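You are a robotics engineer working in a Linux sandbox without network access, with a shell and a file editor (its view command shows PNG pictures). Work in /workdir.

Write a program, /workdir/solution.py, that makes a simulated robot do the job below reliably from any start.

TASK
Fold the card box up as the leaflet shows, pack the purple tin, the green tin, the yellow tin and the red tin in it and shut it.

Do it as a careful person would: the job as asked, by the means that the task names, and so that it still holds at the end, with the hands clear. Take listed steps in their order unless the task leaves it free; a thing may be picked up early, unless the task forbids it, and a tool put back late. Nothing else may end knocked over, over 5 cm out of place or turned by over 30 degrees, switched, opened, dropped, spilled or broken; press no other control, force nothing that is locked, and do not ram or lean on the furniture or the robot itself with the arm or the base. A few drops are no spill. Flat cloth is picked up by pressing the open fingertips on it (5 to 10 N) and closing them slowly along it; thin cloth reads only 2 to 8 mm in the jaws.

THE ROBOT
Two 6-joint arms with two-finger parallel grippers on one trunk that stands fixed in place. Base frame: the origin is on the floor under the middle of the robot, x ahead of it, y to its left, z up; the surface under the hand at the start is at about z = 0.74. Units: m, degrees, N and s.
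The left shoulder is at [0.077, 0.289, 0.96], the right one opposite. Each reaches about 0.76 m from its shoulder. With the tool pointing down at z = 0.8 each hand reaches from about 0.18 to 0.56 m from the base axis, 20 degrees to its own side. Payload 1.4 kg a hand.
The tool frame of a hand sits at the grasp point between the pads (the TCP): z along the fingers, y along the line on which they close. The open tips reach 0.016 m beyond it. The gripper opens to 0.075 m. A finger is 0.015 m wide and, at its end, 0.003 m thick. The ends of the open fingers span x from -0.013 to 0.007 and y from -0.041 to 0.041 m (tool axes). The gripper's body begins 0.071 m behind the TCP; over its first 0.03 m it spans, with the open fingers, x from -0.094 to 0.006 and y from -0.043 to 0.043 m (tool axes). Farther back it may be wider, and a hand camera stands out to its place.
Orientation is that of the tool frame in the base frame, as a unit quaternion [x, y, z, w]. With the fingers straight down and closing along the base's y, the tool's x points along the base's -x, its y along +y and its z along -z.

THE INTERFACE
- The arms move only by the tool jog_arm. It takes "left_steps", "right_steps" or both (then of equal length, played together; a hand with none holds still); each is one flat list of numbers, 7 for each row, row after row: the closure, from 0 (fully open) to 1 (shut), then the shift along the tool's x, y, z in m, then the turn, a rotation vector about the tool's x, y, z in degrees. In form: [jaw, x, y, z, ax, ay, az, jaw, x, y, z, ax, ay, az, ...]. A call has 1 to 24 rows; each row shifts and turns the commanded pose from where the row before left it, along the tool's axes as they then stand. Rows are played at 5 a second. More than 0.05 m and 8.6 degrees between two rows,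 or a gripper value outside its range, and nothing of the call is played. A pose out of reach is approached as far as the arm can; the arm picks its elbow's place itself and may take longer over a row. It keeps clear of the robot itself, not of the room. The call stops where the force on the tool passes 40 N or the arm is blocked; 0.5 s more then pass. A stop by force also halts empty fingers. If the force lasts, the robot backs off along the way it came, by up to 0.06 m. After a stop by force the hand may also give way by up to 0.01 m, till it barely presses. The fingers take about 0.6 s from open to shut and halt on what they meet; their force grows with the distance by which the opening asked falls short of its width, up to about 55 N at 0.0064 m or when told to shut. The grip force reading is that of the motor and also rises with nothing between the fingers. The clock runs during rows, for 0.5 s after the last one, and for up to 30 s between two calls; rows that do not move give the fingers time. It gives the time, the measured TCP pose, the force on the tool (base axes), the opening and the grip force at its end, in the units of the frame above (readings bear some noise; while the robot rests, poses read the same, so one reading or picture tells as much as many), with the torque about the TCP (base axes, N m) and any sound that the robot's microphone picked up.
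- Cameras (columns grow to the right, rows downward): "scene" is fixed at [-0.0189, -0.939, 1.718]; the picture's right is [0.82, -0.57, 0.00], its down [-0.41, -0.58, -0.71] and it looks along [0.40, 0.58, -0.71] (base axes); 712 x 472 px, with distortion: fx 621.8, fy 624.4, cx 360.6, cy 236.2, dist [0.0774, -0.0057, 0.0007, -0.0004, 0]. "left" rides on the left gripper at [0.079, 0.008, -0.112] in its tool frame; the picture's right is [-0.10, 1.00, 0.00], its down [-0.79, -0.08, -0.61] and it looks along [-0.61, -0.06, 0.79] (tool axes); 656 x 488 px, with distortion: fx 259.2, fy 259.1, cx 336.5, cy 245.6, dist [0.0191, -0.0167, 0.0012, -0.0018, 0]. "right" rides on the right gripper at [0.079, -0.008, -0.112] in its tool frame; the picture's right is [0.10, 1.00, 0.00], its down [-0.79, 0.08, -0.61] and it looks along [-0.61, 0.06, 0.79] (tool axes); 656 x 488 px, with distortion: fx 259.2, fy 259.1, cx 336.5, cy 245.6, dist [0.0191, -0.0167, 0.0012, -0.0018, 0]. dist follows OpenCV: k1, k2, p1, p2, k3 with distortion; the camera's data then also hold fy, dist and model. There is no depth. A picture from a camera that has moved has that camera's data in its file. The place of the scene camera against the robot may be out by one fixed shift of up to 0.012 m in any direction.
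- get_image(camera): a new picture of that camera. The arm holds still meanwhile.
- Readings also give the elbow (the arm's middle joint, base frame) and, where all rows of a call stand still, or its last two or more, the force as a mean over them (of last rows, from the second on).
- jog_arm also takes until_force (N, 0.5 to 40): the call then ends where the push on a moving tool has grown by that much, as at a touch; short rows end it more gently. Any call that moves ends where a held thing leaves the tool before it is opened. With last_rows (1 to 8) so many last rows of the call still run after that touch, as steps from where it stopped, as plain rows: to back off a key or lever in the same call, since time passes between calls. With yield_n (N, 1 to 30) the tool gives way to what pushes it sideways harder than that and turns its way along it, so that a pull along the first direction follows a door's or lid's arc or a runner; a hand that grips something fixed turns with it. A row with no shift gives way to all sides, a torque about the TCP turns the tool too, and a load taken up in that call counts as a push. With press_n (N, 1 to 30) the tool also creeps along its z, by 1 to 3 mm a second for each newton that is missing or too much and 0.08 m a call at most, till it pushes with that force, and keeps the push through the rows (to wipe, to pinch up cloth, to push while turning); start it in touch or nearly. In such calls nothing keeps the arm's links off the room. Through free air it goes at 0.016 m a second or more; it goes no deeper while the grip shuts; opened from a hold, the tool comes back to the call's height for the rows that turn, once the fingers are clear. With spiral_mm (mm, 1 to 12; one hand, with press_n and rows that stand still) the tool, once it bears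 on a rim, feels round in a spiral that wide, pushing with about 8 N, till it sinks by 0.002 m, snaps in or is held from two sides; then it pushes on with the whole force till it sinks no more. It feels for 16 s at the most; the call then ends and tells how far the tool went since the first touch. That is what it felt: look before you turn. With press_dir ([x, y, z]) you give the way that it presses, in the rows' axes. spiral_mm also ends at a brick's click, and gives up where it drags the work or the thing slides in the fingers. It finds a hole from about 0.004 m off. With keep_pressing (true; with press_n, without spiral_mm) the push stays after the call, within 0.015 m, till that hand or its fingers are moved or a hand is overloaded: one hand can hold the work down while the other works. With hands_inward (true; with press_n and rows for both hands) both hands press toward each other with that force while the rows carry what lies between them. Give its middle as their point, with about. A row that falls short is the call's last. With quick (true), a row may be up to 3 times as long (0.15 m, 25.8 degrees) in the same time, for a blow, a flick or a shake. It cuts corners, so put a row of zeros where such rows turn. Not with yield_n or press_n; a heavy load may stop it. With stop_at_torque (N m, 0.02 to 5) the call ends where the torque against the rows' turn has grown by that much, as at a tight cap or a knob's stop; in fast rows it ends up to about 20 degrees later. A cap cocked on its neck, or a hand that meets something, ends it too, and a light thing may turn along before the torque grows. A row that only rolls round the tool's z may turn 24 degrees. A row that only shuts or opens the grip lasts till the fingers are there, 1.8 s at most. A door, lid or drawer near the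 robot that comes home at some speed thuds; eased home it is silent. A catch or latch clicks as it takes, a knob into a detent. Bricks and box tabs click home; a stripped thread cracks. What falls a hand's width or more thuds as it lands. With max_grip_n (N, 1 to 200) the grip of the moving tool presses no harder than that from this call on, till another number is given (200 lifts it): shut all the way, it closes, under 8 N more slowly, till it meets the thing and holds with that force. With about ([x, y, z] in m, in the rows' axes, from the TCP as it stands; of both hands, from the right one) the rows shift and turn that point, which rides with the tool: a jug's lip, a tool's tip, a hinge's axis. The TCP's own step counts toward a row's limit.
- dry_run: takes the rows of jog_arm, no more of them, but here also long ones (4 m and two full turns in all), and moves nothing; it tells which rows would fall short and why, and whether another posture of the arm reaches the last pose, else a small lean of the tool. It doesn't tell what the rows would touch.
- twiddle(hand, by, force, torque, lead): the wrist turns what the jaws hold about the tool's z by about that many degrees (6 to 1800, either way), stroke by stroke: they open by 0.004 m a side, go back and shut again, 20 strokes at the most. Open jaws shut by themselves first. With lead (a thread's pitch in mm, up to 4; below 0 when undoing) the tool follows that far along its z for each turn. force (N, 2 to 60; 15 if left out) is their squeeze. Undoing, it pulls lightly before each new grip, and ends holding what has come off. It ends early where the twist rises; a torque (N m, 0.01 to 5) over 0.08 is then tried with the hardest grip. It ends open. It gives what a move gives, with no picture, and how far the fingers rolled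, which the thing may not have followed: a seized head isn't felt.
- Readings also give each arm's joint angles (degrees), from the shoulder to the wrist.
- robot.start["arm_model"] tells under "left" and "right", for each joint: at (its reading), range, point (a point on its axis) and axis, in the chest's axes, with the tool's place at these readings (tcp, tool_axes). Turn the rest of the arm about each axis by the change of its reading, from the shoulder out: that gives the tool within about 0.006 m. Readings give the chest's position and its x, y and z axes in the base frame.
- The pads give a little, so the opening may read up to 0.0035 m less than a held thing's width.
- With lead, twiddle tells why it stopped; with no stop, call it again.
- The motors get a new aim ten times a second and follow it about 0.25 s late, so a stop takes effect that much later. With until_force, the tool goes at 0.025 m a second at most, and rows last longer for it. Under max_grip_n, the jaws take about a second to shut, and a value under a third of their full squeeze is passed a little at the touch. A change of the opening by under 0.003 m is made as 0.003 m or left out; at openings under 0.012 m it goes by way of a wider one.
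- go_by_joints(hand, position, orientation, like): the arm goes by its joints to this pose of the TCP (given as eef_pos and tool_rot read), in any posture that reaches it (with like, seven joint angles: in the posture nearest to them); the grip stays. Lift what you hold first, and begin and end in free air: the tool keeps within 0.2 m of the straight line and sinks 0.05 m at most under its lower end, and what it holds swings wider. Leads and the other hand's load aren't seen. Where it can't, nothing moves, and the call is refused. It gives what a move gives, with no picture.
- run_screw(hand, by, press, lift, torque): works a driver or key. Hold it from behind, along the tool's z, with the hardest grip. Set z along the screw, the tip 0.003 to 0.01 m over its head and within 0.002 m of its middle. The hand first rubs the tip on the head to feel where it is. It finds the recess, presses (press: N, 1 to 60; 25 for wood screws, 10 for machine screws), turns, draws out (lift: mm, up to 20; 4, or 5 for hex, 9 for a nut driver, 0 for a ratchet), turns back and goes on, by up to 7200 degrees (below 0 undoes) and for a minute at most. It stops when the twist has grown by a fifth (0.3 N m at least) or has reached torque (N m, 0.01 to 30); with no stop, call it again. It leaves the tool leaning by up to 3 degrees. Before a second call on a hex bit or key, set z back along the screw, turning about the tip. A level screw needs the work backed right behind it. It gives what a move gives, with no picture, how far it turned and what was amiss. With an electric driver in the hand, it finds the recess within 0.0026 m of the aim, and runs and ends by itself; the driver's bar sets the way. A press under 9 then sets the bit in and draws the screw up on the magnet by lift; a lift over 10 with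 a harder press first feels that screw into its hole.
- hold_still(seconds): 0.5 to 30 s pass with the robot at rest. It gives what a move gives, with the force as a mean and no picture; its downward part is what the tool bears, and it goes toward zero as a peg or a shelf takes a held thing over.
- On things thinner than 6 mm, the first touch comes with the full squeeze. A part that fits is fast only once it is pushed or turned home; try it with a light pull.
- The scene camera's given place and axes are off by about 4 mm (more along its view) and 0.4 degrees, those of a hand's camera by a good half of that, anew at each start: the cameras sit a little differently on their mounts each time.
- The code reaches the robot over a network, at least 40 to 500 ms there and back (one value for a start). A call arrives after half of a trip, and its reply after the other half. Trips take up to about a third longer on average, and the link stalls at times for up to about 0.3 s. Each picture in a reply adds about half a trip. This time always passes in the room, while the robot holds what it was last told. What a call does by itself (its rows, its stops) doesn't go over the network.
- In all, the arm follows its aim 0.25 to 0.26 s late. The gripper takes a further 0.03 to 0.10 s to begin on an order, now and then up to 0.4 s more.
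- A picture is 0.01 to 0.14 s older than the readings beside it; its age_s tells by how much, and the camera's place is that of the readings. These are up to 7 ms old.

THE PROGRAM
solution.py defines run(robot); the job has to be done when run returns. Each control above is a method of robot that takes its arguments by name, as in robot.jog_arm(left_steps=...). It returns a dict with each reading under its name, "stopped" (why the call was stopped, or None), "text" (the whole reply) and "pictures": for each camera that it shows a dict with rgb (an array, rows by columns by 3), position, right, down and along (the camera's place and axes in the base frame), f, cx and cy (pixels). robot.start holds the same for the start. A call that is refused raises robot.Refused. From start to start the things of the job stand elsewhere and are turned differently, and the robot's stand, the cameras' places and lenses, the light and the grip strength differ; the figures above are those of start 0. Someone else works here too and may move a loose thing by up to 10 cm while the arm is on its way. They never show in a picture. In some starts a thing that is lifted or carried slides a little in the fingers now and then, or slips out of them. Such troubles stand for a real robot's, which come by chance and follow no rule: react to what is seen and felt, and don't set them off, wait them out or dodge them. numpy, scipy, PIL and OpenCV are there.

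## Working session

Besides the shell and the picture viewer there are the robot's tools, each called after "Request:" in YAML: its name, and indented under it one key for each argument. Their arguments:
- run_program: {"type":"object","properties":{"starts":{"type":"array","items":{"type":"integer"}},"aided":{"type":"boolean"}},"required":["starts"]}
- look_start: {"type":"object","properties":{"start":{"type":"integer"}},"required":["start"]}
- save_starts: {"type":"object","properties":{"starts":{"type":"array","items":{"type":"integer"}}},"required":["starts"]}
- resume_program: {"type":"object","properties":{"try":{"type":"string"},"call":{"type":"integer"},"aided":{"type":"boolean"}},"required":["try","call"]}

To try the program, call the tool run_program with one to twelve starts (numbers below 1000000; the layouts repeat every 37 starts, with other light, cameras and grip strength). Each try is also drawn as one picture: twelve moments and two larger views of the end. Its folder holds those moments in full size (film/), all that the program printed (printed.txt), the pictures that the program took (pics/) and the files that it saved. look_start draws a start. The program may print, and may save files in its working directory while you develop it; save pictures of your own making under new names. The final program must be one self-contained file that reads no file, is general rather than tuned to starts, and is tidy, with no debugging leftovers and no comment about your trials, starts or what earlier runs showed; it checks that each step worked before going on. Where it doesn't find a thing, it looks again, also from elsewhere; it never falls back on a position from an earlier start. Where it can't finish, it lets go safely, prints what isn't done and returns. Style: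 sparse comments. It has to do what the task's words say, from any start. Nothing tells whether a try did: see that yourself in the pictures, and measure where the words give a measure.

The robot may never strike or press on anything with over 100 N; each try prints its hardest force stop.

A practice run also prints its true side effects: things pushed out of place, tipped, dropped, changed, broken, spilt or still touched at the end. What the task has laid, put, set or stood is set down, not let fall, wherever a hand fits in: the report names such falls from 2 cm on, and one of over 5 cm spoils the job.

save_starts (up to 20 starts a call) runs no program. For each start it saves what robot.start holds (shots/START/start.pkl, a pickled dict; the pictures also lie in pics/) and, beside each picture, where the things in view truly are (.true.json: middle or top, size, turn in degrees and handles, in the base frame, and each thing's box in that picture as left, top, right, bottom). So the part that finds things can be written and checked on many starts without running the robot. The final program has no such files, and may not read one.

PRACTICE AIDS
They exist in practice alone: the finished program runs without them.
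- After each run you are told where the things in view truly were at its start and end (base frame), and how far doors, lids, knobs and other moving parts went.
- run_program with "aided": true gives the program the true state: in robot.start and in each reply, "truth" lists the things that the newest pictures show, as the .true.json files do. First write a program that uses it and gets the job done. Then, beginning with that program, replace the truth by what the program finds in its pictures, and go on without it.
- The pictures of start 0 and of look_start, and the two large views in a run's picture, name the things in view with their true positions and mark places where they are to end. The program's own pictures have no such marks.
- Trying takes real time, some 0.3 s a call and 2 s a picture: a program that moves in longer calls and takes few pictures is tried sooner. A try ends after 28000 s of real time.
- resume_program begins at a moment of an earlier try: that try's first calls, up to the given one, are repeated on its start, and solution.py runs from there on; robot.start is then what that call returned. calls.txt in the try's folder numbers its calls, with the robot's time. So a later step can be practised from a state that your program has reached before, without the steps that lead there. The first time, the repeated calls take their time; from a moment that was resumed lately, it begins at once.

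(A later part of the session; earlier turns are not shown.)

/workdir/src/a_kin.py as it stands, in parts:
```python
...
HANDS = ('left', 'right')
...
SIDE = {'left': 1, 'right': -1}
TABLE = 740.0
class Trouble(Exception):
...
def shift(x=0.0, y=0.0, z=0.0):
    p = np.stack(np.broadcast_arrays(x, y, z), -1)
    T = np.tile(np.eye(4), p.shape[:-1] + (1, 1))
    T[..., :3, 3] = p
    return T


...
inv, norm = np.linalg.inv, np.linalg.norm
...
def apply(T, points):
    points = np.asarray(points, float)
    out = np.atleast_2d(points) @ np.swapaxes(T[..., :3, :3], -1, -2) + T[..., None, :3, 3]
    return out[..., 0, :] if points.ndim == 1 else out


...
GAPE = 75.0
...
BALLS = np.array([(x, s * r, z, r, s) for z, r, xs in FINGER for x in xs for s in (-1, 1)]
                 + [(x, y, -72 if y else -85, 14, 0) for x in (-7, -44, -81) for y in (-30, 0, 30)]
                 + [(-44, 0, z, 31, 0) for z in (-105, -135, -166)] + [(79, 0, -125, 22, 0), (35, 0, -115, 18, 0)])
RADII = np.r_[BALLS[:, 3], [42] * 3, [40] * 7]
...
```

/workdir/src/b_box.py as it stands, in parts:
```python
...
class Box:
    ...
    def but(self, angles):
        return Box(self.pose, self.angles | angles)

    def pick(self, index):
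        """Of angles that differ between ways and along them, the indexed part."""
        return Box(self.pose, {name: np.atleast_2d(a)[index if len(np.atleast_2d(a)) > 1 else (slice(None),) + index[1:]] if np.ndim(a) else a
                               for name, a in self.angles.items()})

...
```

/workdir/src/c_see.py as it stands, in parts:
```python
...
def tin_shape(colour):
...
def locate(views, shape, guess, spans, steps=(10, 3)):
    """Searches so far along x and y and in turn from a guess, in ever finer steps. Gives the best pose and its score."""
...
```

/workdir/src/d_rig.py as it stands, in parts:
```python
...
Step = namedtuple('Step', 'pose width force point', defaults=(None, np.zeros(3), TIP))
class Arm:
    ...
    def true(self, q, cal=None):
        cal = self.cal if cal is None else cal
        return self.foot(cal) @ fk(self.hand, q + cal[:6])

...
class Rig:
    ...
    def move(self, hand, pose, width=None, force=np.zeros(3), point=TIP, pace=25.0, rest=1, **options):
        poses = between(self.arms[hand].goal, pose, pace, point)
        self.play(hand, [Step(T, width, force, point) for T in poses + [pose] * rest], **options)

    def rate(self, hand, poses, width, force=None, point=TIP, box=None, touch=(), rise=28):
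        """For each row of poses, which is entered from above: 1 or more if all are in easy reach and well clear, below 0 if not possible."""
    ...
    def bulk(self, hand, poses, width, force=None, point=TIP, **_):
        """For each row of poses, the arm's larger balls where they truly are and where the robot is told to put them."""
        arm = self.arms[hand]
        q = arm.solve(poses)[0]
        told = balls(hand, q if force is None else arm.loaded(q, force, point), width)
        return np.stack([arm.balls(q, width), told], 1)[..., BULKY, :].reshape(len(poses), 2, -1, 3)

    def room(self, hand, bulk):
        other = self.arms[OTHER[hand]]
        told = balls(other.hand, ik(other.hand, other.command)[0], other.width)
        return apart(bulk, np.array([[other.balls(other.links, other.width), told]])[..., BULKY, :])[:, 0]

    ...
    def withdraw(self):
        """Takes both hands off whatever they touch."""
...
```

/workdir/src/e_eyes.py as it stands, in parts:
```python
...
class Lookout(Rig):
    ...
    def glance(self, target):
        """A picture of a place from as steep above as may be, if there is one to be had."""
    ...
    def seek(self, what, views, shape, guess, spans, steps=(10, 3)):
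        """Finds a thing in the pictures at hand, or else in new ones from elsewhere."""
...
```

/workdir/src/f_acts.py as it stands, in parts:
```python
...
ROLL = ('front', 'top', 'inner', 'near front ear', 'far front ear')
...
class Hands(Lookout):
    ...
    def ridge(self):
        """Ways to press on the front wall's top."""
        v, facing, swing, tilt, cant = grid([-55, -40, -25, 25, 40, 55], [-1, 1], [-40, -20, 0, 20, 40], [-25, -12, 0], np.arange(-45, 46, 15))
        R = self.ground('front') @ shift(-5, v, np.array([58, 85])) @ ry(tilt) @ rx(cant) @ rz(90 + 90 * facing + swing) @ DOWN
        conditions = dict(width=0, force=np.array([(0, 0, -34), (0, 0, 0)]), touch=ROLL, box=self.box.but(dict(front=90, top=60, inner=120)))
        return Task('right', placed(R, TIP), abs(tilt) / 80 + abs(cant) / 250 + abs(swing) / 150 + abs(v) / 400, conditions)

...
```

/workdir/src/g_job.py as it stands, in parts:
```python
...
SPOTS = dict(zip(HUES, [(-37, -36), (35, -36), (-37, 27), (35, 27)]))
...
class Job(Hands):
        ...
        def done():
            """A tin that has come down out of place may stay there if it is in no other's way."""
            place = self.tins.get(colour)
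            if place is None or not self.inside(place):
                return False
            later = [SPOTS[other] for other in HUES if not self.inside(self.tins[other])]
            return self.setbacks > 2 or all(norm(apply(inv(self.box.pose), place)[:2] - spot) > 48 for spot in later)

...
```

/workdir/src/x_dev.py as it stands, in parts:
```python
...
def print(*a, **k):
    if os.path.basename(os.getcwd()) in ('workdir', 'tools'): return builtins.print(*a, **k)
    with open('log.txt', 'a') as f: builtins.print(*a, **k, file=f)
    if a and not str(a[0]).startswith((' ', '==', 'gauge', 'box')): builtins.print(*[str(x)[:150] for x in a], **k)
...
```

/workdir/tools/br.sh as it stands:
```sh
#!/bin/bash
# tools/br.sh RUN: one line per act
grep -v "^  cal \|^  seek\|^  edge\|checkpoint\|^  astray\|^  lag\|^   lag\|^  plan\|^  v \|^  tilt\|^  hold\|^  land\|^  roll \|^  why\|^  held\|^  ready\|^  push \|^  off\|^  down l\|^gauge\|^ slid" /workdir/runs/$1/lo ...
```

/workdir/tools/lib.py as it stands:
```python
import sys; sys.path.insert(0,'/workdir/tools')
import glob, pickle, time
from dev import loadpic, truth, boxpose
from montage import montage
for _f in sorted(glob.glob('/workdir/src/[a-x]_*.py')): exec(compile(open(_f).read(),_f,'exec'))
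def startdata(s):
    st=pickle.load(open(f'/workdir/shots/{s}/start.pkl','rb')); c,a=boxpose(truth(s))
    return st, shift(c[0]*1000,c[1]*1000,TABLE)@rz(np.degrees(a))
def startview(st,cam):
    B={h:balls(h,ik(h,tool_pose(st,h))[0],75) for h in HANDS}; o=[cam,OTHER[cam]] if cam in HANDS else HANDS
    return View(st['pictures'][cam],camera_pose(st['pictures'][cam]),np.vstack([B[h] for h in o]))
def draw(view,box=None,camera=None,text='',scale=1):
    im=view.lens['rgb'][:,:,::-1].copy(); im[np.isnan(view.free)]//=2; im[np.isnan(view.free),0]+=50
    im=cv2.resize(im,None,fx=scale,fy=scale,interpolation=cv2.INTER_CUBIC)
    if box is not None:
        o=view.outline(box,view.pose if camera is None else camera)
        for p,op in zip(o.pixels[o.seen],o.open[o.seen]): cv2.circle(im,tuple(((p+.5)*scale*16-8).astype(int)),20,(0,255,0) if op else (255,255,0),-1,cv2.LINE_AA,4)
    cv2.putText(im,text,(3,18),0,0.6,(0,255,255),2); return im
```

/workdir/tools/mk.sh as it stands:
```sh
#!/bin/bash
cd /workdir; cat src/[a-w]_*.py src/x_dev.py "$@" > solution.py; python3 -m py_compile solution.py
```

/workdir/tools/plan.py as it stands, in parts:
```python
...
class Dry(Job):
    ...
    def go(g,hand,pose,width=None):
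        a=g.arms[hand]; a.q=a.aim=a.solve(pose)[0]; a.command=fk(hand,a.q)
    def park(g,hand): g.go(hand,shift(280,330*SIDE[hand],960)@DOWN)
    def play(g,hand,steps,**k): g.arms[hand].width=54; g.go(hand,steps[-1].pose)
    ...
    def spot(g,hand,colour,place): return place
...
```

```bash
cd /workdir; tools/e <<'E'
sub('a','BULKY = RADII > 8\n','BULKY = (RADII > 8) | np.r_[np.isin(BALLS[:, 0], (-4, -24)), [False] * 10]\n')
sub('d','bias=np.zeros(3), gain=0.15):','bias=np.zeros(3), gain=0.15, limit=20):')
sub('d','if norm(lag) > 20:','if norm(lag) > limit:')
sub('f','np.array([0, 0, 0.15]))','np.array([0, 0, 0.15]), 27)')
sub('f','''        angles = [np.maximum(a, self.box.angles[name]) for name, a in zip(ROLL, angles)]''','''        angles = [np.maximum(a, min(self.box.angles[name], most)) for name, a, most in zip(ROLL, angles, (0, 20, 60))]''')
sub('f','''dict(width=15, touch=ROLL + ('base',))), self.ridge()''','''dict(width=15, touch=ROLL + ('base',), box=box.pick((0, [-1])))), self.ridge()''')
sub('f','''ys, 25, self.box.but({name: most}) if name == 'inner' else None)''','''ys, 25, self.box.but({name: np.array([rest, 90, most])}))''')
cut('d','''            with suppress(Trouble):
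                self.play(hand, [Step(arm.pose, arm.width + 12)]''',None,'''            with suppress(Trouble):
                self.play(hand, [Step(arm.pose, arm.width + 12)] * 3, max_grip_n=200)
            aside, up, back = np.array([(0, 40, 20), (0, 40, 0), (0, 20, 30), (0, 0, 45), (15, 25, 0), (40, 20, 0)]).T
            ways = shift(0, aside * SIDE[hand], up) @ arm.pose @ shift(z=-back)
            score = np.minimum(self.rate(hand, ways[:, None], arm.gape, rise=0), self.room(hand, self.bulk(hand, ways[:, None], arm.gape)))
            with suppress(Trouble):
                self.move(hand, ways[np.argmax(np.minimum(score, 0.5) - aside / 100)], pace=12)
''')
sub('e','''        for hand in HANDS:
            self.park(hand)
        scene''','''        for hand in HANDS:
            with suppress(Trouble):
                self.park(hand)
        scene''')
sub('e','''        self.go(hand, arm.true(options[np.argmax(steepness - norm(options - arm.q, axis=1) / 1000)]), GAPE)
        return''','''        try:
            self.go(hand, arm.true(options[np.argmax(steepness - norm(options - arm.q, axis=1) / 1000)]), GAPE)
        except Trouble:
            self.withdraw()
        return''')
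cut('e','    def seek(self','    def on_table','''    def seek(self, what, views, shape, guess, spans, steps=(10, 3), likely=()):
        """Finds a thing in the pictures at hand, or else in new ones from elsewhere."""
        views = list(views)
        around = guess[:3, 3] + np.r_[spans[:2], 0] * [(0, 0.7, 0), (-0.3, 0, 0), (0, -0.6, 0), (0.4, 0.6, 0), (-0.5, 0.6, 0), (0.4, -0.2, 0)]
        for target in [None, *likely, *around]:
            views += [] if target is None else self.glance(target)
            pose, score = locate(views, shape, guess, spans, steps) if views else (guess, 0)
            print('  seek', what, pose[:2, 3].round(), '%.2f' % score)  #d
            if score > 0.15:
                return pose
        raise Trouble('found no ' + what)

    def find_tin(self, colour, views=(), likely=()):
        spans = np.r_[(self.top[1] - self.top[0]) / 2 + [30, 60], 0]
        guess = shift(*self.top.mean(0) + [30, 0], TABLE)
        self.tins[colour] = self.seek(colour + ' tin', views, tin_shape(colour), guess, spans, (7, 3), likely)[:3, 3]

''')
sub('f','''        start = shift(*(self.spot(hand, colour, place) - place)) @ start
        del self.tins[colour]
''','''        del self.tins[colour]
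        start = shift(*(self.spot(hand, colour, place) - place)) @ start
''')
sub('g','''        pack, check, first = partial(self.pack, colour), partial(self.find_tin, colour), self.tins[colour]
''','''        pack, first = partial(self.pack, colour), self.tins[colour]

        def check():
            if colour not in self.tins:
                self.find_tin(colour, likely=[first, *apply(self.box.pose, [(0, 0, 0), (*SPOTS[colour], 0)])])
''')
sub('g','done, pack, lambda: done() and not self.setbacks or check(), 5)','done, pack, check, 5)')
E
cat src/c_see.py | sed -n 175,256p; cat tools/plan.py | head -50
```

```text
        hidden = np.isnan(strength[:, 16])
        best = np.argmax(np.nan_to_num(strength) * np.exp(-(offsets / doubt[:, None]) ** 2 / 8), 1)[:, None]
        found, strength = (np.take_along_axis(a, best, 1)[:, 0] for a in (offsets, np.nan_to_num(strength)))
        change = np.zeros(len(z))
        for _ in range(4):
            miss = (found - J @ change) / doubt
            weight = np.clip(strength - 0.15, 0, 1) / (1 + miss ** 2) ** 2 / doubt ** 2 * ~hidden
            H = J.T @ (J * weight[:, None]) + np.diag(spread ** -2)
            change = np.linalg.solve(H, J.T @ (weight * found) - z / spread ** 2)
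        z += change
    covariance = inv(H)
    seen, matched = np.zeros((2, len(RIM)), bool)
    seen[outline.seen], matched[outline.seen] = ~hidden, (strength > 0.3) & (abs(miss) < 1.2)
    return Fit(*varied(box, view.pose, names, z), covariance, seen, matched)


def scan(view, box, camera, angles, without):
    """Of rows of angles for some creases, those that the picture bears out best."""
    outline = view.outline(box.but(angles), camera)
    outline = outline._replace(seen=outline.seen & ~moved_by(without))
    strength = view.strength(outline, np.array([[-1.2, 0, 1.2]])).max(1)
    evidence = np.zeros(outline.seen.shape)
    evidence[outline.seen] = np.nan_to_num(strength - np.where(outline.on_table[outline.seen], 0.35, 0.22))
    # All edges of a panel that is seen edge on fall on one line.
    best = np.argmax(np.where(evidence > 0, np.clip(outline.slant / 0.12, 0.35, 1), 1) * evidence @ np.where(CUT, 1, 0.3))
    return {name: row[best] for name, row in angles.items()}


# A shape to look for: points on its outline, the way out at them, and a tone that is higher inside than outside.
Shape = namedtuple('Shape', 'points outward tone')
# Each tin's hue, how far it may be off, and the least saturation.
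HUES = {'purple': (46, 38, 0.12), 'green': (237, 32, 0.12), 'yellow': (283, 19, 0.35), 'red': (351, 24, 0.25)}


def straight(a, b, outward, count):
    return np.linspace(a, b, count), np.tile(outward, (count, 1))


def box_shape(box, view):
    points, outward, _ = rim_points(panel_poses(box, box.pose))
    panels, V = panel_poses(box, view.pose), inv(view.pose) @ box.pose
    on_rim = np.isinf(first_hit(panels, apply(V, points + 4 * outward))[0]) & (first_hit(panels, apply(V, points - outward))[0] > 1)
    return Shape(points[on_rim][::2], outward[on_rim][::2], lambda logs: (logs[..., 0] - logs[..., 2]) / 0.45)


def leaflet_shape():
    edges = [straight([0, -205, 0], [0, 205, 0], [0, 0, -1], 40)] + [straight([0, 210 * s, 10], [0, 210 * s, 120], [0, s, 0], 12) for s in (-1, 1)]
    return Shape(*(apply(ry(LEAFLET_LEAN), np.vstack(part)) for part in zip(*edges)), lambda logs: logs.mean(-1) / 0.5)


def edge_shape(half):
    return Shape(*straight([0, -half, 0], [0, half, 0], [1, 0, 0], 40), lambda logs: (logs[..., 2] - logs[..., 0]) / 0.6)


def tin_shape(colour):
    def tone(logs):
        hue, leeway, least = HUES[colour]
        logs = cv2.GaussianBlur(logs, (0, 0), 1)
        red, blue = logs[..., 0] - logs[..., 1] - 0.04, logs[..., 2] - logs[..., 1] + 0.07
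        off = abs((atan(blue, red) - hue + 180) % 360 - 180)
        likeness = np.clip(np.minimum((leeway - off) / 7, (np.hypot(red, blue) - least) / 0.15), 0, 1)
        return cv2.morphologyEx(np.nan_to_num(likeness), cv2.MORPH_CLOSE, np.ones((5, 5), np.uint8)) + 0 * likeness

    around = np.arange(0, 360, 15)
    outward = np.c_[cos(around), sin(around), 0 * around]
    return Shape(TIN_RADIUS * outward + [0, 0, TIN_HEIGHT - 3], outward, tone)


def locate(views, shape, guess, spans, steps=(10, 3)):
    """Searches so far along x and y and in turn from a guess, in ever finer steps. Gives the best pose and its score."""
    tones = [shape.tone(view.logs) for view in views]
    for step in steps:
        sizes = np.array([step, step, step / 3])
        x, y, turned = (a[:, 0] for a in grid(*(np.arange(-n, n + 1) * size for n, size in zip(np.ceil(spans / sizes), sizes))))
        poses, scores = shift(x, y) @ guess @ rz(turned), []
        for view, tone in zip(views, tones):
            parts = np.array_split(inv(view.pose) @ poses, 1 + len(poses) * len(shape.points) // 100000)
            pairs = ([read(tone, view.project(apply(part, shape.points + s * max(step, 3.5) * shape.outward))) for s in (-1, 1)] for part in parts)
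            scores.append(np.concatenate([np.nansum(np.clip(a - b, -0.3, 1) - 0.3, 1) for a, b in pairs]))
        scores = norm(np.maximum(scores, 0), axis=0) + 0.01 * np.sum(scores, 0)
        guess, spans = poses[np.argmax(scores)], np.minimum(spans, 1.5 * sizes)
    return guess, scores.max() / len(shape.points)
"""Planning only: python3 tools/plan.py [-v] starts..."""
exec(open('/workdir/tools/lib.py').read())
ROOM=pickle.load(open('/workdir/tmp/leaflets.pkl','rb'))
import builtins
class Dry(Job):
    verbose=False
    def __init__(g,s):
        st,B=startdata(s); Job.__init__(g,type('R',(),{'start':st})); g.box=Box(B); L,(near,left,right)=ROOM[s]; T=truth(s); g.log=[]
        if s==26: L=shift(642,-75,TABLE)
        left=round((left-22)/50)*50+22 if s not in(26,24,19) else right+745; near=near if near>100 else 120 if s==12 else 170
        g.top=np.array([(near,left-745),(L[0,3],left)]); g.fixtures.update(leaflet=leaflet_solid(L),wall=wall_solid(left-765))
        g.tins={c:np.array(T[c+' tin']['centre'])*1000-[0,0,10] for c in HUES}
        for h in HANDS: g.go(h,shift(280,330*SIDE[h],960)@DOWN)
    def go(g,hand,pose,width=None):
        a=g.arms[hand]; a.q=a.aim=a.solve(pose)[0]; a.command=fk(hand,a.q)
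    def park(g,hand): g.go(hand,shift(280,330*SIDE[hand],960)@DOWN)
    def play(g,hand,steps,**k): g.arms[hand].width=54; g.go(hand,steps[-1].pose)
    def follow(g,hand,steps,*a): pass
    def land(g,hand,pose,point=None): g.go(hand,pose); return 0
    def look(g,hand): return np.eye(4)
    def inspect(g,*a): pass
    def bring(g,colour,targets,costs):
        gen=Job.bring(g,colour,targets,costs); next(gen); L=gen.gi_frame.f_locals; g.fetched=targets[L['target'][L['i'],0]]
        if len(targets)>1 and not getattr(g,'quiet',0): g.log.append(('- F%.0f,%.0f'%tuple(g.fetched[:2]),-2,0))
        yield
    def spot(g,hand,colour,place): return place
    def checkpoint(g,n): pass
    def planned(g,what,score,cost,text):
        if getattr(g,'quiet',0): return
        g.log.append((what,score,cost))
        if g.verbose: builtins.print('  plan',what,'%.2f cost %.2f'%(score,cost),text)
    def until(g,what,done,act,check,tries=4):
        for _ in range(2):
            if done(): break
            B=g.box.pose; n=len(g.log); g.arrange(act)
            if g.box.pose is not B: g.log[n:]=[('-> %.0f,%.0f,%.0f'%(*g.box.pose[:2,3],yaw_of(g.box.pose)),-2,0)]
            n=len(g.log)
            try: next(act())
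            except Unreachable as e:
                if g.verbose: builtins.print(e)
                g.log[n:]=[(what,-1,0)]
            g.busy.clear(); g.fake(what)
    def perform(g,slide):
        next(slide()); B=slide.args[1]
        g.tins.update({c:apply(B@inv(g.box.pose),p) for c,p in g.tins.items() if g.inside(p)}); g.box.pose=B
    def fake(g,what):
        A=g.box.angles; n=what.split('the ')[1]
        if n=='front wall': A.update(LATCHED|{e+k:90 for e in('near ','far ') for k in('side','front ear')})
        elif n=='back wall': A['back']=29
        elif n=='lid flat': A['back']=3
```

```bash
cd /workdir; python3 - <<'E'
import glob,cv2,numpy as np
f=sorted(glob.glob('runs/094_start0/pics/*.png'))[-7:]; print([x.split('/')[-1] for x in f])
ims=[cv2.resize(cv2.imread(x),(437,325)) for x in f[:6]]
cv2.imwrite('tmp/m.png',np.vstack([np.hstack(ims[:3]),np.hstack(ims[3:6])]))
E
sed -i 's/def follow(g,hand,steps,\*a): pass/def follow(g,hand,steps,*a,**k): pass/' tools/plan.py; (OMP_NUM_THREADS=1 timeout 560 python3 tools/plan.py 24 25 26 27 28 29 30 > tmp/plan_a.txt 2>&1 &  OMP_NUM_THREADS=1 timeout 560 python3 tools/plan.py 32 33 34 35 36 15 0 > tmp/plan_b.txt 2>&1; wait); cat tmp/plan_a.txt tmp/plan_b.txt | cut -c1-420
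```

```text
['847_left.png', '857_left.png', '859_left.png', '861_right.png', '863_right.png', '865_left.png', '870_left.png']
24 415 -230 -25 lf224 | ->440,-212,0 ->390,-212,-20 ->420,-164,-10 ->400,-200,-10 ->440,-104,0 ->450,-116,-15 ->400,28,-5
25 421 -101  -3 lf159 | ->370,-104,-5 ->360,-104,-10 ->390,4,-5
26 433 -105 -10 lf209 | ->390,-44,-10 ->420,28,0 ->400,28,-5
27 420 -230  -9 lf167 | ->360,-212,-15 ->400,-104,-5 ->360,-104,5
32 412 -102  -1 lf167 | ->380,-104,-10 ->420,-116,-10 ->400,-92,-20 ->400,4,-5 YT:0.2
33 469 -107  10 lf223 | ->390,-68,0 ->420,-68,0 ->400,-92,-5 ->420,28,10 ->400,28,-5
```

View /workdir/tmp/m.png

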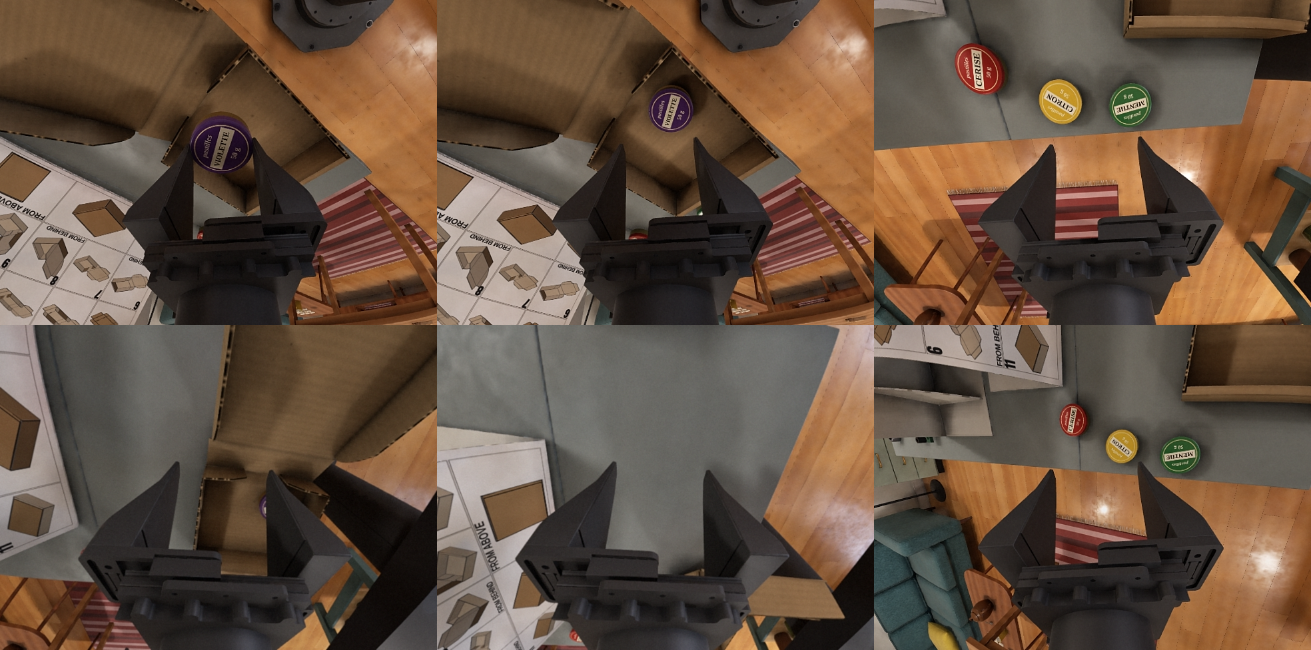

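```bash
cd /workdir
cat tmp/full.py; tools/mk.sh tmp/full.py
```

```text
def run(robot):
    g = begin(robot); carry_on(g)
    print('  end', g.state('left'), {_short(k): round(v) for k, v in g.ta.items()})
```

Request:
run_program:
  starts: [24,9,34]
  aided: true

```text
start 24: the program ran to its end; ended at 1571 s after 899 calls; force stops 0; side effects: none; picture: runs/097_start24/film.png
truly, at the start (base frame, m): card box middle [0.415, -0.23, 0.741], turned 155.0 degrees; purple tin middle [0.31, -0.009, 0.75], turned -137.0 degrees; card box inside top [0.414, -0.232, 0.743], turned 155.0 degrees; green tin middle [0.425, 0.028, 0.75], turned -103.0 degrees; yellow tin middle [0.531, 0.039, 0.75], turned -73.0 degrees; red tin middle [0.624, 0.027, 0.75], turned -104.0 degrees; card box right side middle [0.313, -0.183, 0.741], turned to -0.0 degrees (shut 90.0, open 0.0); card box back wall middle [0.368, -0.332, 0.741], turned to -0.0 degrees (shut 90.0, open 0.0); card box right back ear middle [0.266, -0.284, 0.741], turned to 0.0 degrees (shut 90.0, open 0.0); card box front wall middle [0.463, -0.128, 0.741], turned to -0.0 degrees (shut 90.0, open 0.0); card box right front ear middle [0.361, -0.081, 0.741], turned to -0.0 degrees (shut 90.0, open 0.0); card box left side middle [0.517, -0.278, 0.741], turned to -0.0 degrees (shut 90.0, open 0.0); card box left back ear middle [0.469, -0.379, 0.741], turned to 0.0 degrees (shut 90.0, open 0.0); card box wall top middle [0.475, -0.102, 0.741], turned to -0.0 degrees (shut 90.0, open 0.0); card box lid middle [0.323, -0.429, 0.741], turned to -0.0 degrees (shut 90.0, open 0.0); card box right lid wing middle [0.229, -0.389, 0.741], turned to 0.0 degrees (shut 90.0, open 0.0)
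truly, at the end (base frame, m): card box middle [0.395, -0.025, 0.741], turned 168.0 degrees; card box inside top [0.395, -0.027, 0.743], turned 168.0 degrees; card box lid middle [0.394, -0.032, 0.789], turned to 94.5 degrees (shut 90.0, open 0.0); card box wall top middle [0.413, 0.056, 0.793], turned to 83.6 degrees (shut 90.0, open 0.0); card box right lid wing middle [0.315, -0.012, 0.769], turned to 92.9 degrees (shut 90.0, open 0.0); card box right side middle [0.311, -0.007, 0.767], turned to 89.6 degrees (shut 90.0, open 0.0); card box right back ear middle [0.321, -0.095, 0.767], turned to 89.5 degrees (shut 90.0, open 0.0); card box back wall middle [0.377, -0.111, 0.767], turned to 87.8 degrees (shut 90.0, open 0.0); card box inner wall middle [0.412, 0.053, 0.768], turned to 95.5 degrees (shut 90.0, open 0.0); card box lid flap middle [0.411, 0.048, 0.765], turned to 85.3 degrees (shut 90.0, open 0.0); card box front wall middle [0.414, 0.06, 0.767], turned to 89.5 degrees (shut 90.0, open 0.0); card box left lid wing middle [0.473, -0.046, 0.769], turned to 95.3 degrees (shut 90.0, open 0.0); card box left side middle [0.48, -0.044, 0.767], turned to 89.6 degrees (shut 90.0, open 0.0); box leaflet middle [0.732, -0.249, 0.873], turned -93.0 degrees
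truly, parts that move: card box right side turns from 90 (shut) to 0 (open) degrees: -0 at the start, -0 to 144.3 on the way, 89.6 at the end; card box back wall turns from 90 (shut) to 0 (open) degrees: -0 at the start, -0.3 to 90.7 on the way, 87.8 at the end; card box right back ear turns from 90 (shut) to 0 (open) degrees: 0 at the start, -21.9 to 149 on the way, 89.5 at the end; card box front wall turns from 90 (shut) to 0 (open) degrees: -0 at the start, -0.1 to 90.9 on the way, 89.5 at the end; card box right front ear turns from 90 (shut) to 0 (open) degrees: -0 at the start, -22 to 146.3 on the way, 89.6 at the end; card box left side turns from 90 (shut) to 0 (open) degrees: -0 at the start, -0 to 146.9 on the way, 89.6 at the end; card box left back ear turns from 90 (shut) to 0 (open) degrees: 0 at the start, -27.9 to 152.4 on the way, 83 at the end; card box wall top turns from 90 (shut) to 0 (open) degrees: -0 at the start, -0 to 95.2 on the way, 83.6 at the end
STOP left left hand out of reach, approached as far as the arm can: row 23 (row 23: the arm would meet the other arm; short by 0.005 m and 0.0 degrees)
fold the near side: the right hand is held up
STOP left left hand out of reach, approached as far as the arm can: row 3 (row 3: the arm would meet the other arm; short by 0.01 m and 0.0 degrees)
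fold the front wall: the left arm was stopped
STOP left left hand out of reach, approached as far as the arm can: row 1 (row 1: the arm would meet the other arm; short by 0.011 m and 0.0 degrees)
pack the red tin: the red tin is not where it should be

start 9: the program ran to its end; ended at 1764 s after 939 calls; force stops 1, the hardest at 46 N; side effects: none; picture: runs/097_start9/film.png
truly, at the start (base frame, m): card box middle [0.436, -0.162, 0.741], turned 180.0 degrees; purple tin middle [0.285, 0.112, 0.75], turned 121.0 degrees; card box inside top [0.436, -0.163, 0.743], turned 180.0 degrees; green tin middle [0.383, 0.158, 0.75], turned 62.0 degrees; yellow tin middle [0.465, 0.12, 0.75], turned 1.0 degrees; red tin middle [0.558, 0.161, 0.75], turned -26.0 degrees; card box right side middle [0.324, -0.161, 0.741], turned to 0.0 degrees (shut 90.0, open 0.0); card box right front ear middle [0.325, -0.048, 0.741], turned to -0.0 degrees (shut 90.0, open 0.0); card box front wall middle [0.437, -0.049, 0.741], turned to -0.0 degrees (shut 90.0, open 0.0); card box wall top middle [0.437, -0.02, 0.741], turned to -0.0 degrees (shut 90.0, open 0.0); card box inner wall middle [0.437, 0.008, 0.741], turned to -0.0 degrees (shut 90.0, open 0.0); card box right back ear middle [0.323, -0.272, 0.741], turned to 0.0 degrees (shut 90.0, open 0.0); card box back wall middle [0.435, -0.274, 0.741], turned to -0.0 degrees (shut 90.0, open 0.0); card box left side middle [0.548, -0.162, 0.741], turned to 0.0 degrees (shut 90.0, open 0.0); card box left front ear middle [0.549, -0.05, 0.741], turned to -0.0 degrees (shut 90.0, open 0.0); card box right lid wing middle [0.332, -0.383, 0.741], turned to 0.0 degrees (shut 90.0, open 0.0)
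truly, at the end (base frame, m): card box middle [0.409, 0.023, 0.741], turned 174.0 degrees; card box inside top [0.408, 0.021, 0.743], turned 174.0 degrees; card box wall top middle [0.417, 0.106, 0.793], turned to 82.2 degrees (shut 90.0, open 0.0); card box lid middle [0.408, 0.016, 0.789], turned to 94.2 degrees (shut 90.0, open 0.0); card box inner wall middle [0.417, 0.102, 0.768], turned to 96.9 degrees (shut 90.0, open 0.0); card box lid flap middle [0.417, 0.098, 0.765], turned to 85.6 degrees (shut 90.0, open 0.0); card box front wall middle [0.418, 0.109, 0.767], turned to 89.5 degrees (shut 90.0, open 0.0); card box left lid wing middle [0.488, 0.01, 0.769], turned to 95.7 degrees (shut 90.0, open 0.0); card box left side middle [0.495, 0.013, 0.767], turned to 89.6 degrees (shut 90.0, open 0.0); card box right front ear middle [0.36, 0.112, 0.767], turned to 89.6 degrees (shut 90.0, open 0.0); card box right lid wing middle [0.328, 0.027, 0.769], turned to 95.0 degrees (shut 90.0, open 0.0); card box right side middle [0.322, 0.032, 0.767], turned to 89.6 degrees (shut 90.0, open 0.0); card box back wall middle [0.399, -0.064, 0.767], turned to 88.1 degrees (shut 90.0, open 0.0); card box right back ear middle [0.342, -0.054, 0.767], turned to 89.5 degrees (shut 90.0, open 0.0); box leaflet middle [0.672, -0.144, 0.873], turned -88.0 degrees
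truly, parts that move: card box right side turns from 90 (shut) to 0 (open) degrees: 0 at the start, 0 to 147.9 on the way, 89.6 at the end; card box right front ear turns from 90 (shut) to 0 (open) degrees: -0 at the start, -31.5 to 149.8 on the way, 89.6 at the end; card box front wall turns from 90 (shut) to 0 (open) degrees: -0 at the start, -0.1 to 90.6 on the way, 89.5 at the end; card box wall top turns from 90 (shut) to 0 (open) degrees: -0 at the start, -0 to 95.1 on the way, 82.2 at the end; card box inner wall turns from 90 (shut) to 0 (open) degrees: -0 at the start, -0.1 to 126.9 on the way, 96.9 at the end; card box right back ear turns from 90 (shut) to 0 (open) degrees: 0 at the start, -31.4 to 148.9 on the way, 89.5 at the end; card box back wall turns from 90 (shut) to 0 (open) degrees: -0 at the start, -1.2 to 90.9 on the way, 88.1 at the end; card box left side turns from 90 (shut) to 0 (open) degrees: 0 at the start, 0 to 143.1 on the way, 89.6 at the end
STOP left left hand out of reach, approached as far as the arm can: row 14 (row 14: the arm would meet the other arm; short by 0.009 m and 6.0 degrees)
fold the front wall: the left hand is held up
STOP left stopped in row 3 (left hand): the force on the tool passed its limit at 46 N (the readings are from after the stop); the commanded pose is now the mea
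fold the front wall: the left arm was stopped
STOP left left hand out of reach, approached as far as the arm can: row 19 (row 19: the arm would meet the other arm; short by 0.006 m and 3.0 degrees)
STOP left left hand out of reach, approached as far as the arm can: row 1 (row 1: the arm would meet the other arm; short by 0.014 m and 0.0 degrees)
STOP right right hand out of reach, approached as far as the arm can: row 2 (row 2: the arm would meet the other arm; short by 0.016 m and 0.0 degrees)
STOP left left hand out of reach, approached as far as the arm can: row 1 (row 1: the arm would meet the other arm; short by 0.012 m and 0.0 degrees)
STOP right right hand out of reach, approached as far as the arm can: row 2 (row 2: the arm would meet the other arm; short by 0.024 m and 0.0 degrees)
STOP right right hand out of reach, approached as far as the arm can: row 10 (row 10: the arm would meet the other arm; short by 0.003 m and 1.0 degrees)
STOP left left hand out of reach, approached as far as the arm can: row 1 (row 1: the arm would meet the other arm; short by 0.003 m and 1.0 degrees)
STOP right right hand out of reach, approached as far as the arm can: row 2 (row 2: joint 4 at its end (1 is at the shoulder); short by 0.007 m and 1.0 degrees)
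STOP right right hand out of reach, approached as far as the arm can: row 3 (row 3: the arm would meet the other arm; short by 0.016 m and 7.0 degrees)
STOP right right hand out of reach, approached as far as the arm can: row 1 (row 1: the arm would meet the other arm; short by 0.007 m and 2.0 degrees)

start 34: the program ran to its end; ended at 1311 s after 674 calls; force stops 1, the hardest at 40 N; side effects: none; picture: runs/097_start34/film.png
truly, at the start (base frame, m): card box middle [0.316, -0.121, 0.741], turned -176.0 degrees; purple tin middle [0.234, 0.126, 0.75], turned -47.0 degrees; card box inside top [0.316, -0.123, 0.743], turned -176.0 degrees; green tin middle [0.335, 0.167, 0.75], turned -125.0 degrees; yellow tin middle [0.423, 0.161, 0.75], turned 103.0 degrees; red tin middle [0.518, 0.11, 0.75], turned -74.0 degrees; card box right side middle [0.205, -0.13, 0.741], turned to 0.0 degrees (shut 90.0, open 0.0); card box front wall middle [0.308, -0.009, 0.741], turned to -0.0 degrees (shut 90.0, open 0.0); card box right front ear middle [0.196, -0.018, 0.741], turned to -0.0 degrees (shut 90.0, open 0.0); card box wall top middle [0.305, 0.02, 0.741], turned to -0.0 degrees (shut 90.0, open 0.0); card box back wall middle [0.325, -0.233, 0.741], turned to -0.0 degrees (shut 90.0, open 0.0); card box right back ear middle [0.213, -0.241, 0.741], turned to 0.0 degrees (shut 90.0, open 0.0); card box inner wall middle [0.303, 0.048, 0.741], turned to -0.0 degrees (shut 90.0, open 0.0); card box left side middle [0.428, -0.112, 0.741], turned to 0.0 degrees (shut 90.0, open 0.0); card box left front ear middle [0.419, 0.0, 0.741], turned to -0.0 degrees (shut 90.0, open 0.0); card box left back ear middle [0.437, -0.224, 0.741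], turned to 0.0 degrees (shut 90.0, open 0.0)
truly, at the end (base frame, m): card box middle [0.378, 0.02, 0.741], turned 176.0 degrees; purple tin middle [0.234, 0.126, 0.75], turned -47.0 degrees; card box inside top [0.378, 0.019, 0.743], turned 176.0 degrees; green tin middle [0.335, 0.167, 0.75], turned -125.0 degrees; yellow tin middle [0.423, 0.161, 0.75], turned 103.0 degrees; red tin middle [0.518, 0.11, 0.75], turned -74.0 degrees; card box right back ear middle [0.314, -0.064, 0.767], turned to 80.1 degrees (shut 90.0, open 0.0); card box right side middle [0.291, 0.026, 0.767], turned to 89.1 degrees (shut 90.0, open 0.0); card box right lid wing middle [0.262, -0.195, 0.744], turned to 0.2 degrees (shut 90.0, open 0.0); card box back wall middle [0.371, -0.092, 0.742], turned to 1.5 degrees (shut 90.0, open 0.0); card box left back ear middle [0.431, -0.071, 0.767], turned to 81.6 degrees (shut 90.0, open 0.0); card box lid middle [0.364, -0.199, 0.743], turned to -1.1 degrees (shut 90.0, open 0.0); card box wall top middle [0.383, 0.104, 0.793], turned to 88.1 degrees (shut 90.0, open 0.0); card box inner wall middle [0.383, 0.1, 0.768], turned to 91.1 degrees (shut 90.0, open 0.0); card box front wall middle [0.383, 0.107, 0.767], turned to 89.4 degrees (shut 90.0, open 0.0); card box left side middle [0.465, 0.015, 0.767], turned to 89.1 degrees (shut 90.0, open 0.0)
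truly, parts that move: card box right side turns from 90 (shut) to 0 (open) degrees: 0 at the start, 0 to 145.1 on the way, 89.1 at the end; card box front wall turns from 90 (shut) to 0 (open) degrees: -0 at the start, -1.8 to 90.5 on the way, 89.4 at the end; card box right front ear turns from 90 (shut) to 0 (open) degrees: -0 at the start, -23.9 to 151.6 on the way, 89.6 at the end; card box wall top turns from 90 (shut) to 0 (open) degrees: -0 at the start, -0 to 94 on the way, 88.1 at the end; card box back wall turns from 90 (shut) to 0 (open) degrees: -0 at the start, -0.1 to 90.6 on the way, 1.5 at the end; card box right back ear turns from 90 (shut) to 0 (open) degrees: 0 at the start, -23.9 to 150.7 on the way, 80.1 at the end; card box inner wall turns from 90 (shut) to 0 (open) degrees: -0 at the start, -0 to 125.8 on the way, 91.1 at the end; card box left side turns from 90 (shut) to 0 (open) degrees: 0 at the start, 0 to 147.2 on the way, 89.1 at the end
STOP right stopped in row 4 (right hand): the force on the tool passed its limit at 40 N (the readings are from after the stop); the commanded pose is now the me
fold the far side: the right arm was stopped
fold the inner: the left hand is held up
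STOP right right hand out of reach, approached as far as the arm can: row 1 (row 1: the arm would meet the robot's body; short by 0.006 m and 2.0 degrees)
fold the near wing: the right arm was stopped
STOP right right hand out of reach, approached as far as the arm can: row 1 (row 1: the arm would meet the robot's body; short by 0.004 m and 1.0 degrees)
fold the near wing: the right arm was stopped
STOP right right hand out of reach, approached as far as the arm can: row 2 (row 2: the arm would meet the robot's body; short by 0.013 m and 5.0 degrees)
fold the near wing: the right arm was stopped
STOP right right hand out of reach, approached as far as the arm can: row 4 (row 4: the arm would meet the robot's body; short by 0.01 m and 0.0 degrees)
STOP right right hand out of reach, approached as far as the arm can: row 2 (row 2: the arm would meet the robot's body; short by 0.014 m and 5.0 degrees)
fold the near wing: the right arm was stopped
STOP right right hand out of reach, approached as far as the arm can: row 2 (row 2: the arm would meet the robot's body; short by 0.012 m and 5.0 degrees)
fold the near wing: the right arm was stopped
NOT DONE fold the near wing it did not work out
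```

```bash
cd /workdir
tools/br.sh 097_start34 "fold the near side\|fold the far side" 110 | cut -c1-900
```

```text
 |fold the far side: the r arm was stopped | I #87 l 129/140 42/44 fs=11/12 ffe=-0/0 fbe=-0/0~
== far side | over fs=145 ffe=-23 fbe=-23 | worked fs=146 ffe=-26 fbe=-26 [-4 2 -13] [0 0 1] [-32.1 -49.7 23.6] | worked fs=147 ffe=-29 fbe=-29 [-4 1 -14] [0 0 1] [-33.5 -49.4 23.5] | I #119 l 169/186 63/71 fs=85/86 ffe=-11/-12 fbe=-10/-12
== near side | arrange -inf -> 0.07 ('far side', array([370., -92]), -5) | I #129 r 138/150  | u -17.7 [64 64 0 64 64 63 62 62 61 59] ns=44 | I #150 r 155/176 43/44 ns=15/19 nfe=1/0 nbe=0/0 fs=82/86
== near side | arrange -0.36 -> -0.15 ('far side', array([370., -128]), 0) | I #160 l 120/143  | over ns=142 nfe=-16 nbe=-16 | worked ns=144 nfe=-20 nbe=-20 [4 2 -14] [1 0 -2] [-31.8 49 25.5] | worked ns=145 nfe=-24 nbe=-24 [5 2 -14] [1 0 -2] [-34.6 50.1 25.8] | route r lack 0.58 [0.7 -2.87] | I #193 r 191/211 69/76 ns=85/84 nfe=-8/-8 nbe=-7/-8 fs=83/86
== inner | u -18.1 [64 64 0 63 63 63 60 58 57 55 54] top=14 inner=28 fs=86 | route l lack 0.94 [0.7 -1.89] | I #217 l 157/205 25/32 inner=9/8
== inner |fold the inner: the l hand is held up | I #241 l 108/128 29/30 inner=10/9
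== inner | over top=12 inner=95 | I #267 r 192/222 28/32 inner=49/51
== near front ear | route l lack 0.40 [0.7 -2.75] | over nfe=152 fs=86 | I #296 l 144/180 17/23 nfe=81/82
== far front ear | over ffe=157 | I #322 l 157/187 16/23 ffe=85/85
== front wall | arrange 0.02 -> -0.00 ('near side', array([360., -104]), -5) | I #333 r 172/185 inner=55/50 fs=79/82 | rolled w 9.9 ns=88 front=90 nfe=90 top=56 inner=122 fs=88 ffe=90 | pressed [-2.5 -49.1 55.3] [-4 -1 -34]  | down 3 w 8.6 [2 -1 -17] [-4 -1 -33]  | down 6 w 8.8 [5 -4 -26] [-3 -1 -31] heard: click, click | clicked top=87 inner=94 | both [-14.5 6.2 41.2] [0 1 -3] [-2 -1 -34] top=94 inner=87 | I #412 r 130/135 65/67 front=89/90 top=92/93 inner=88/87
== near back ear | over nbe=151 | I #440 r 156/182 13/23 nbe=77/80 | I #443 l 179/206 11/11 nbe=80/80
== far back ear | over fbe=154 | I #471 r 150/184 12/23 fbe=79/82 | I #473 r 131/146 15/23 fs=86/90 fbe=84/82
== back wall | wall -3.3 l[1 88 36] F[2 -4 -1] r[20 -234 2] F[-1 2 -26] | over t91 top=88 back=91 fbe=90 | I #507 r 205/253 37/56 top=91/88 back=32/91~ nbe=82/84 fs=86/89
== lay the lid flat | I #529 r 149/161 40/41 back=2/0 fs=85/89
== near wing | u -27.1 [67 67 0 66 66 21] t1 fs=89 | I #546 r 160/193 21/21 nw=-1/0 fs=86/89
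== near wing |STOP r right hand out of reach, approached as far as the arm can: row 1 (row 1: the arm would meet the robot's | at call 554 ['perform1694', 'act1756', 'pry1274', 'bear1266'] q [21 24 154 9 10 -61] now [21 23 154 10 23 -60 |fold the near wing: the r arm was stopped | I #562 r 145/159 20/20 nw=-1/0 fs=85/89
== near wing |STOP r right hand out of reach, approached as far as the arm can: row 1 (row 1: the arm would meet the robot's | at call 573 ['perform1694', 'act1756', 'pry1274', 'bear1266'] q [30 18 151 14 1 -50] now [30 18 150 15 11 -51 |fold the near wing: the r arm was stopped | I #581 r 146/165 16/15 nw=1/0 fs=86/89
== near wing |STOP r right hand out of reach, approached as far as the arm can: row 2 (row 2: the arm would meet the robot's | at call 592 ['perform1694', 'act1756', 'pry1274', 'bear1266'] q [33 18 151 14 3 -45] now [34 17 150 15 12 -45 |fold the near wing: the r arm was stopped |STOP r right hand out of reach, approached as far as the arm can: row 4 (row 4: the arm would meet the robot's | at call 596 ['flap1763', 'until1687', 'withdraw890', 'move718'] q [34 5 149 27 12 -46] now [34 10 150 21 9 -4 | I #600 r 167/214 5/21 nw=35/0 | I #602 r 117/124 21/21 ns=86/89 nw=0/0
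== near wing |STOP r right hand out of reach, approached as far as the arm can: row 2 (row 2: the arm would meet the robot's | at call 613 ['perform1694', 'act1756', 'pry1274', 'bear1266'] q [33 18 151 15 3 -45] now [34 17 150 15 12 -45 |fold the near wing: the r arm was stopped | I #621 r 188/195 21/21 nw=1/0
== near wing |STOP r right hand out of reach, approached as far as the arm can: row 2 (row 2: the arm would meet the robot's | at call 632 ['perform1694', 'act1756', 'pry1274', 'bear1266'] q [34 18 150 15 3 -44] now [34 17 150 15 11 -44 |fold the near wing: the r arm was stopped | I #640 r 156/170 13/14 inner=94/91 ns=86/89 nw=2/0 fs=86/89
== near wing | arrange -10.34 -> 0.36 ('near side', array([370., 16]), -5) | I #652 r 155/191 front=84/89 inner=94/91 fs=86/89 | u -26.5 [65 65 0 64 64 39] t1 front=89 fs=89 | I #669 r 193/221 21/21 nw=-2/0 |NOT DONE fold the near wing it did not work out | end {'ns': 89, 'front': 89, 'nfe': 90, 'top': 88, 'back': 2, 'nbe': 80, 'inner': 91, 'fs': 89, 'ffe': 90, 'fb
```

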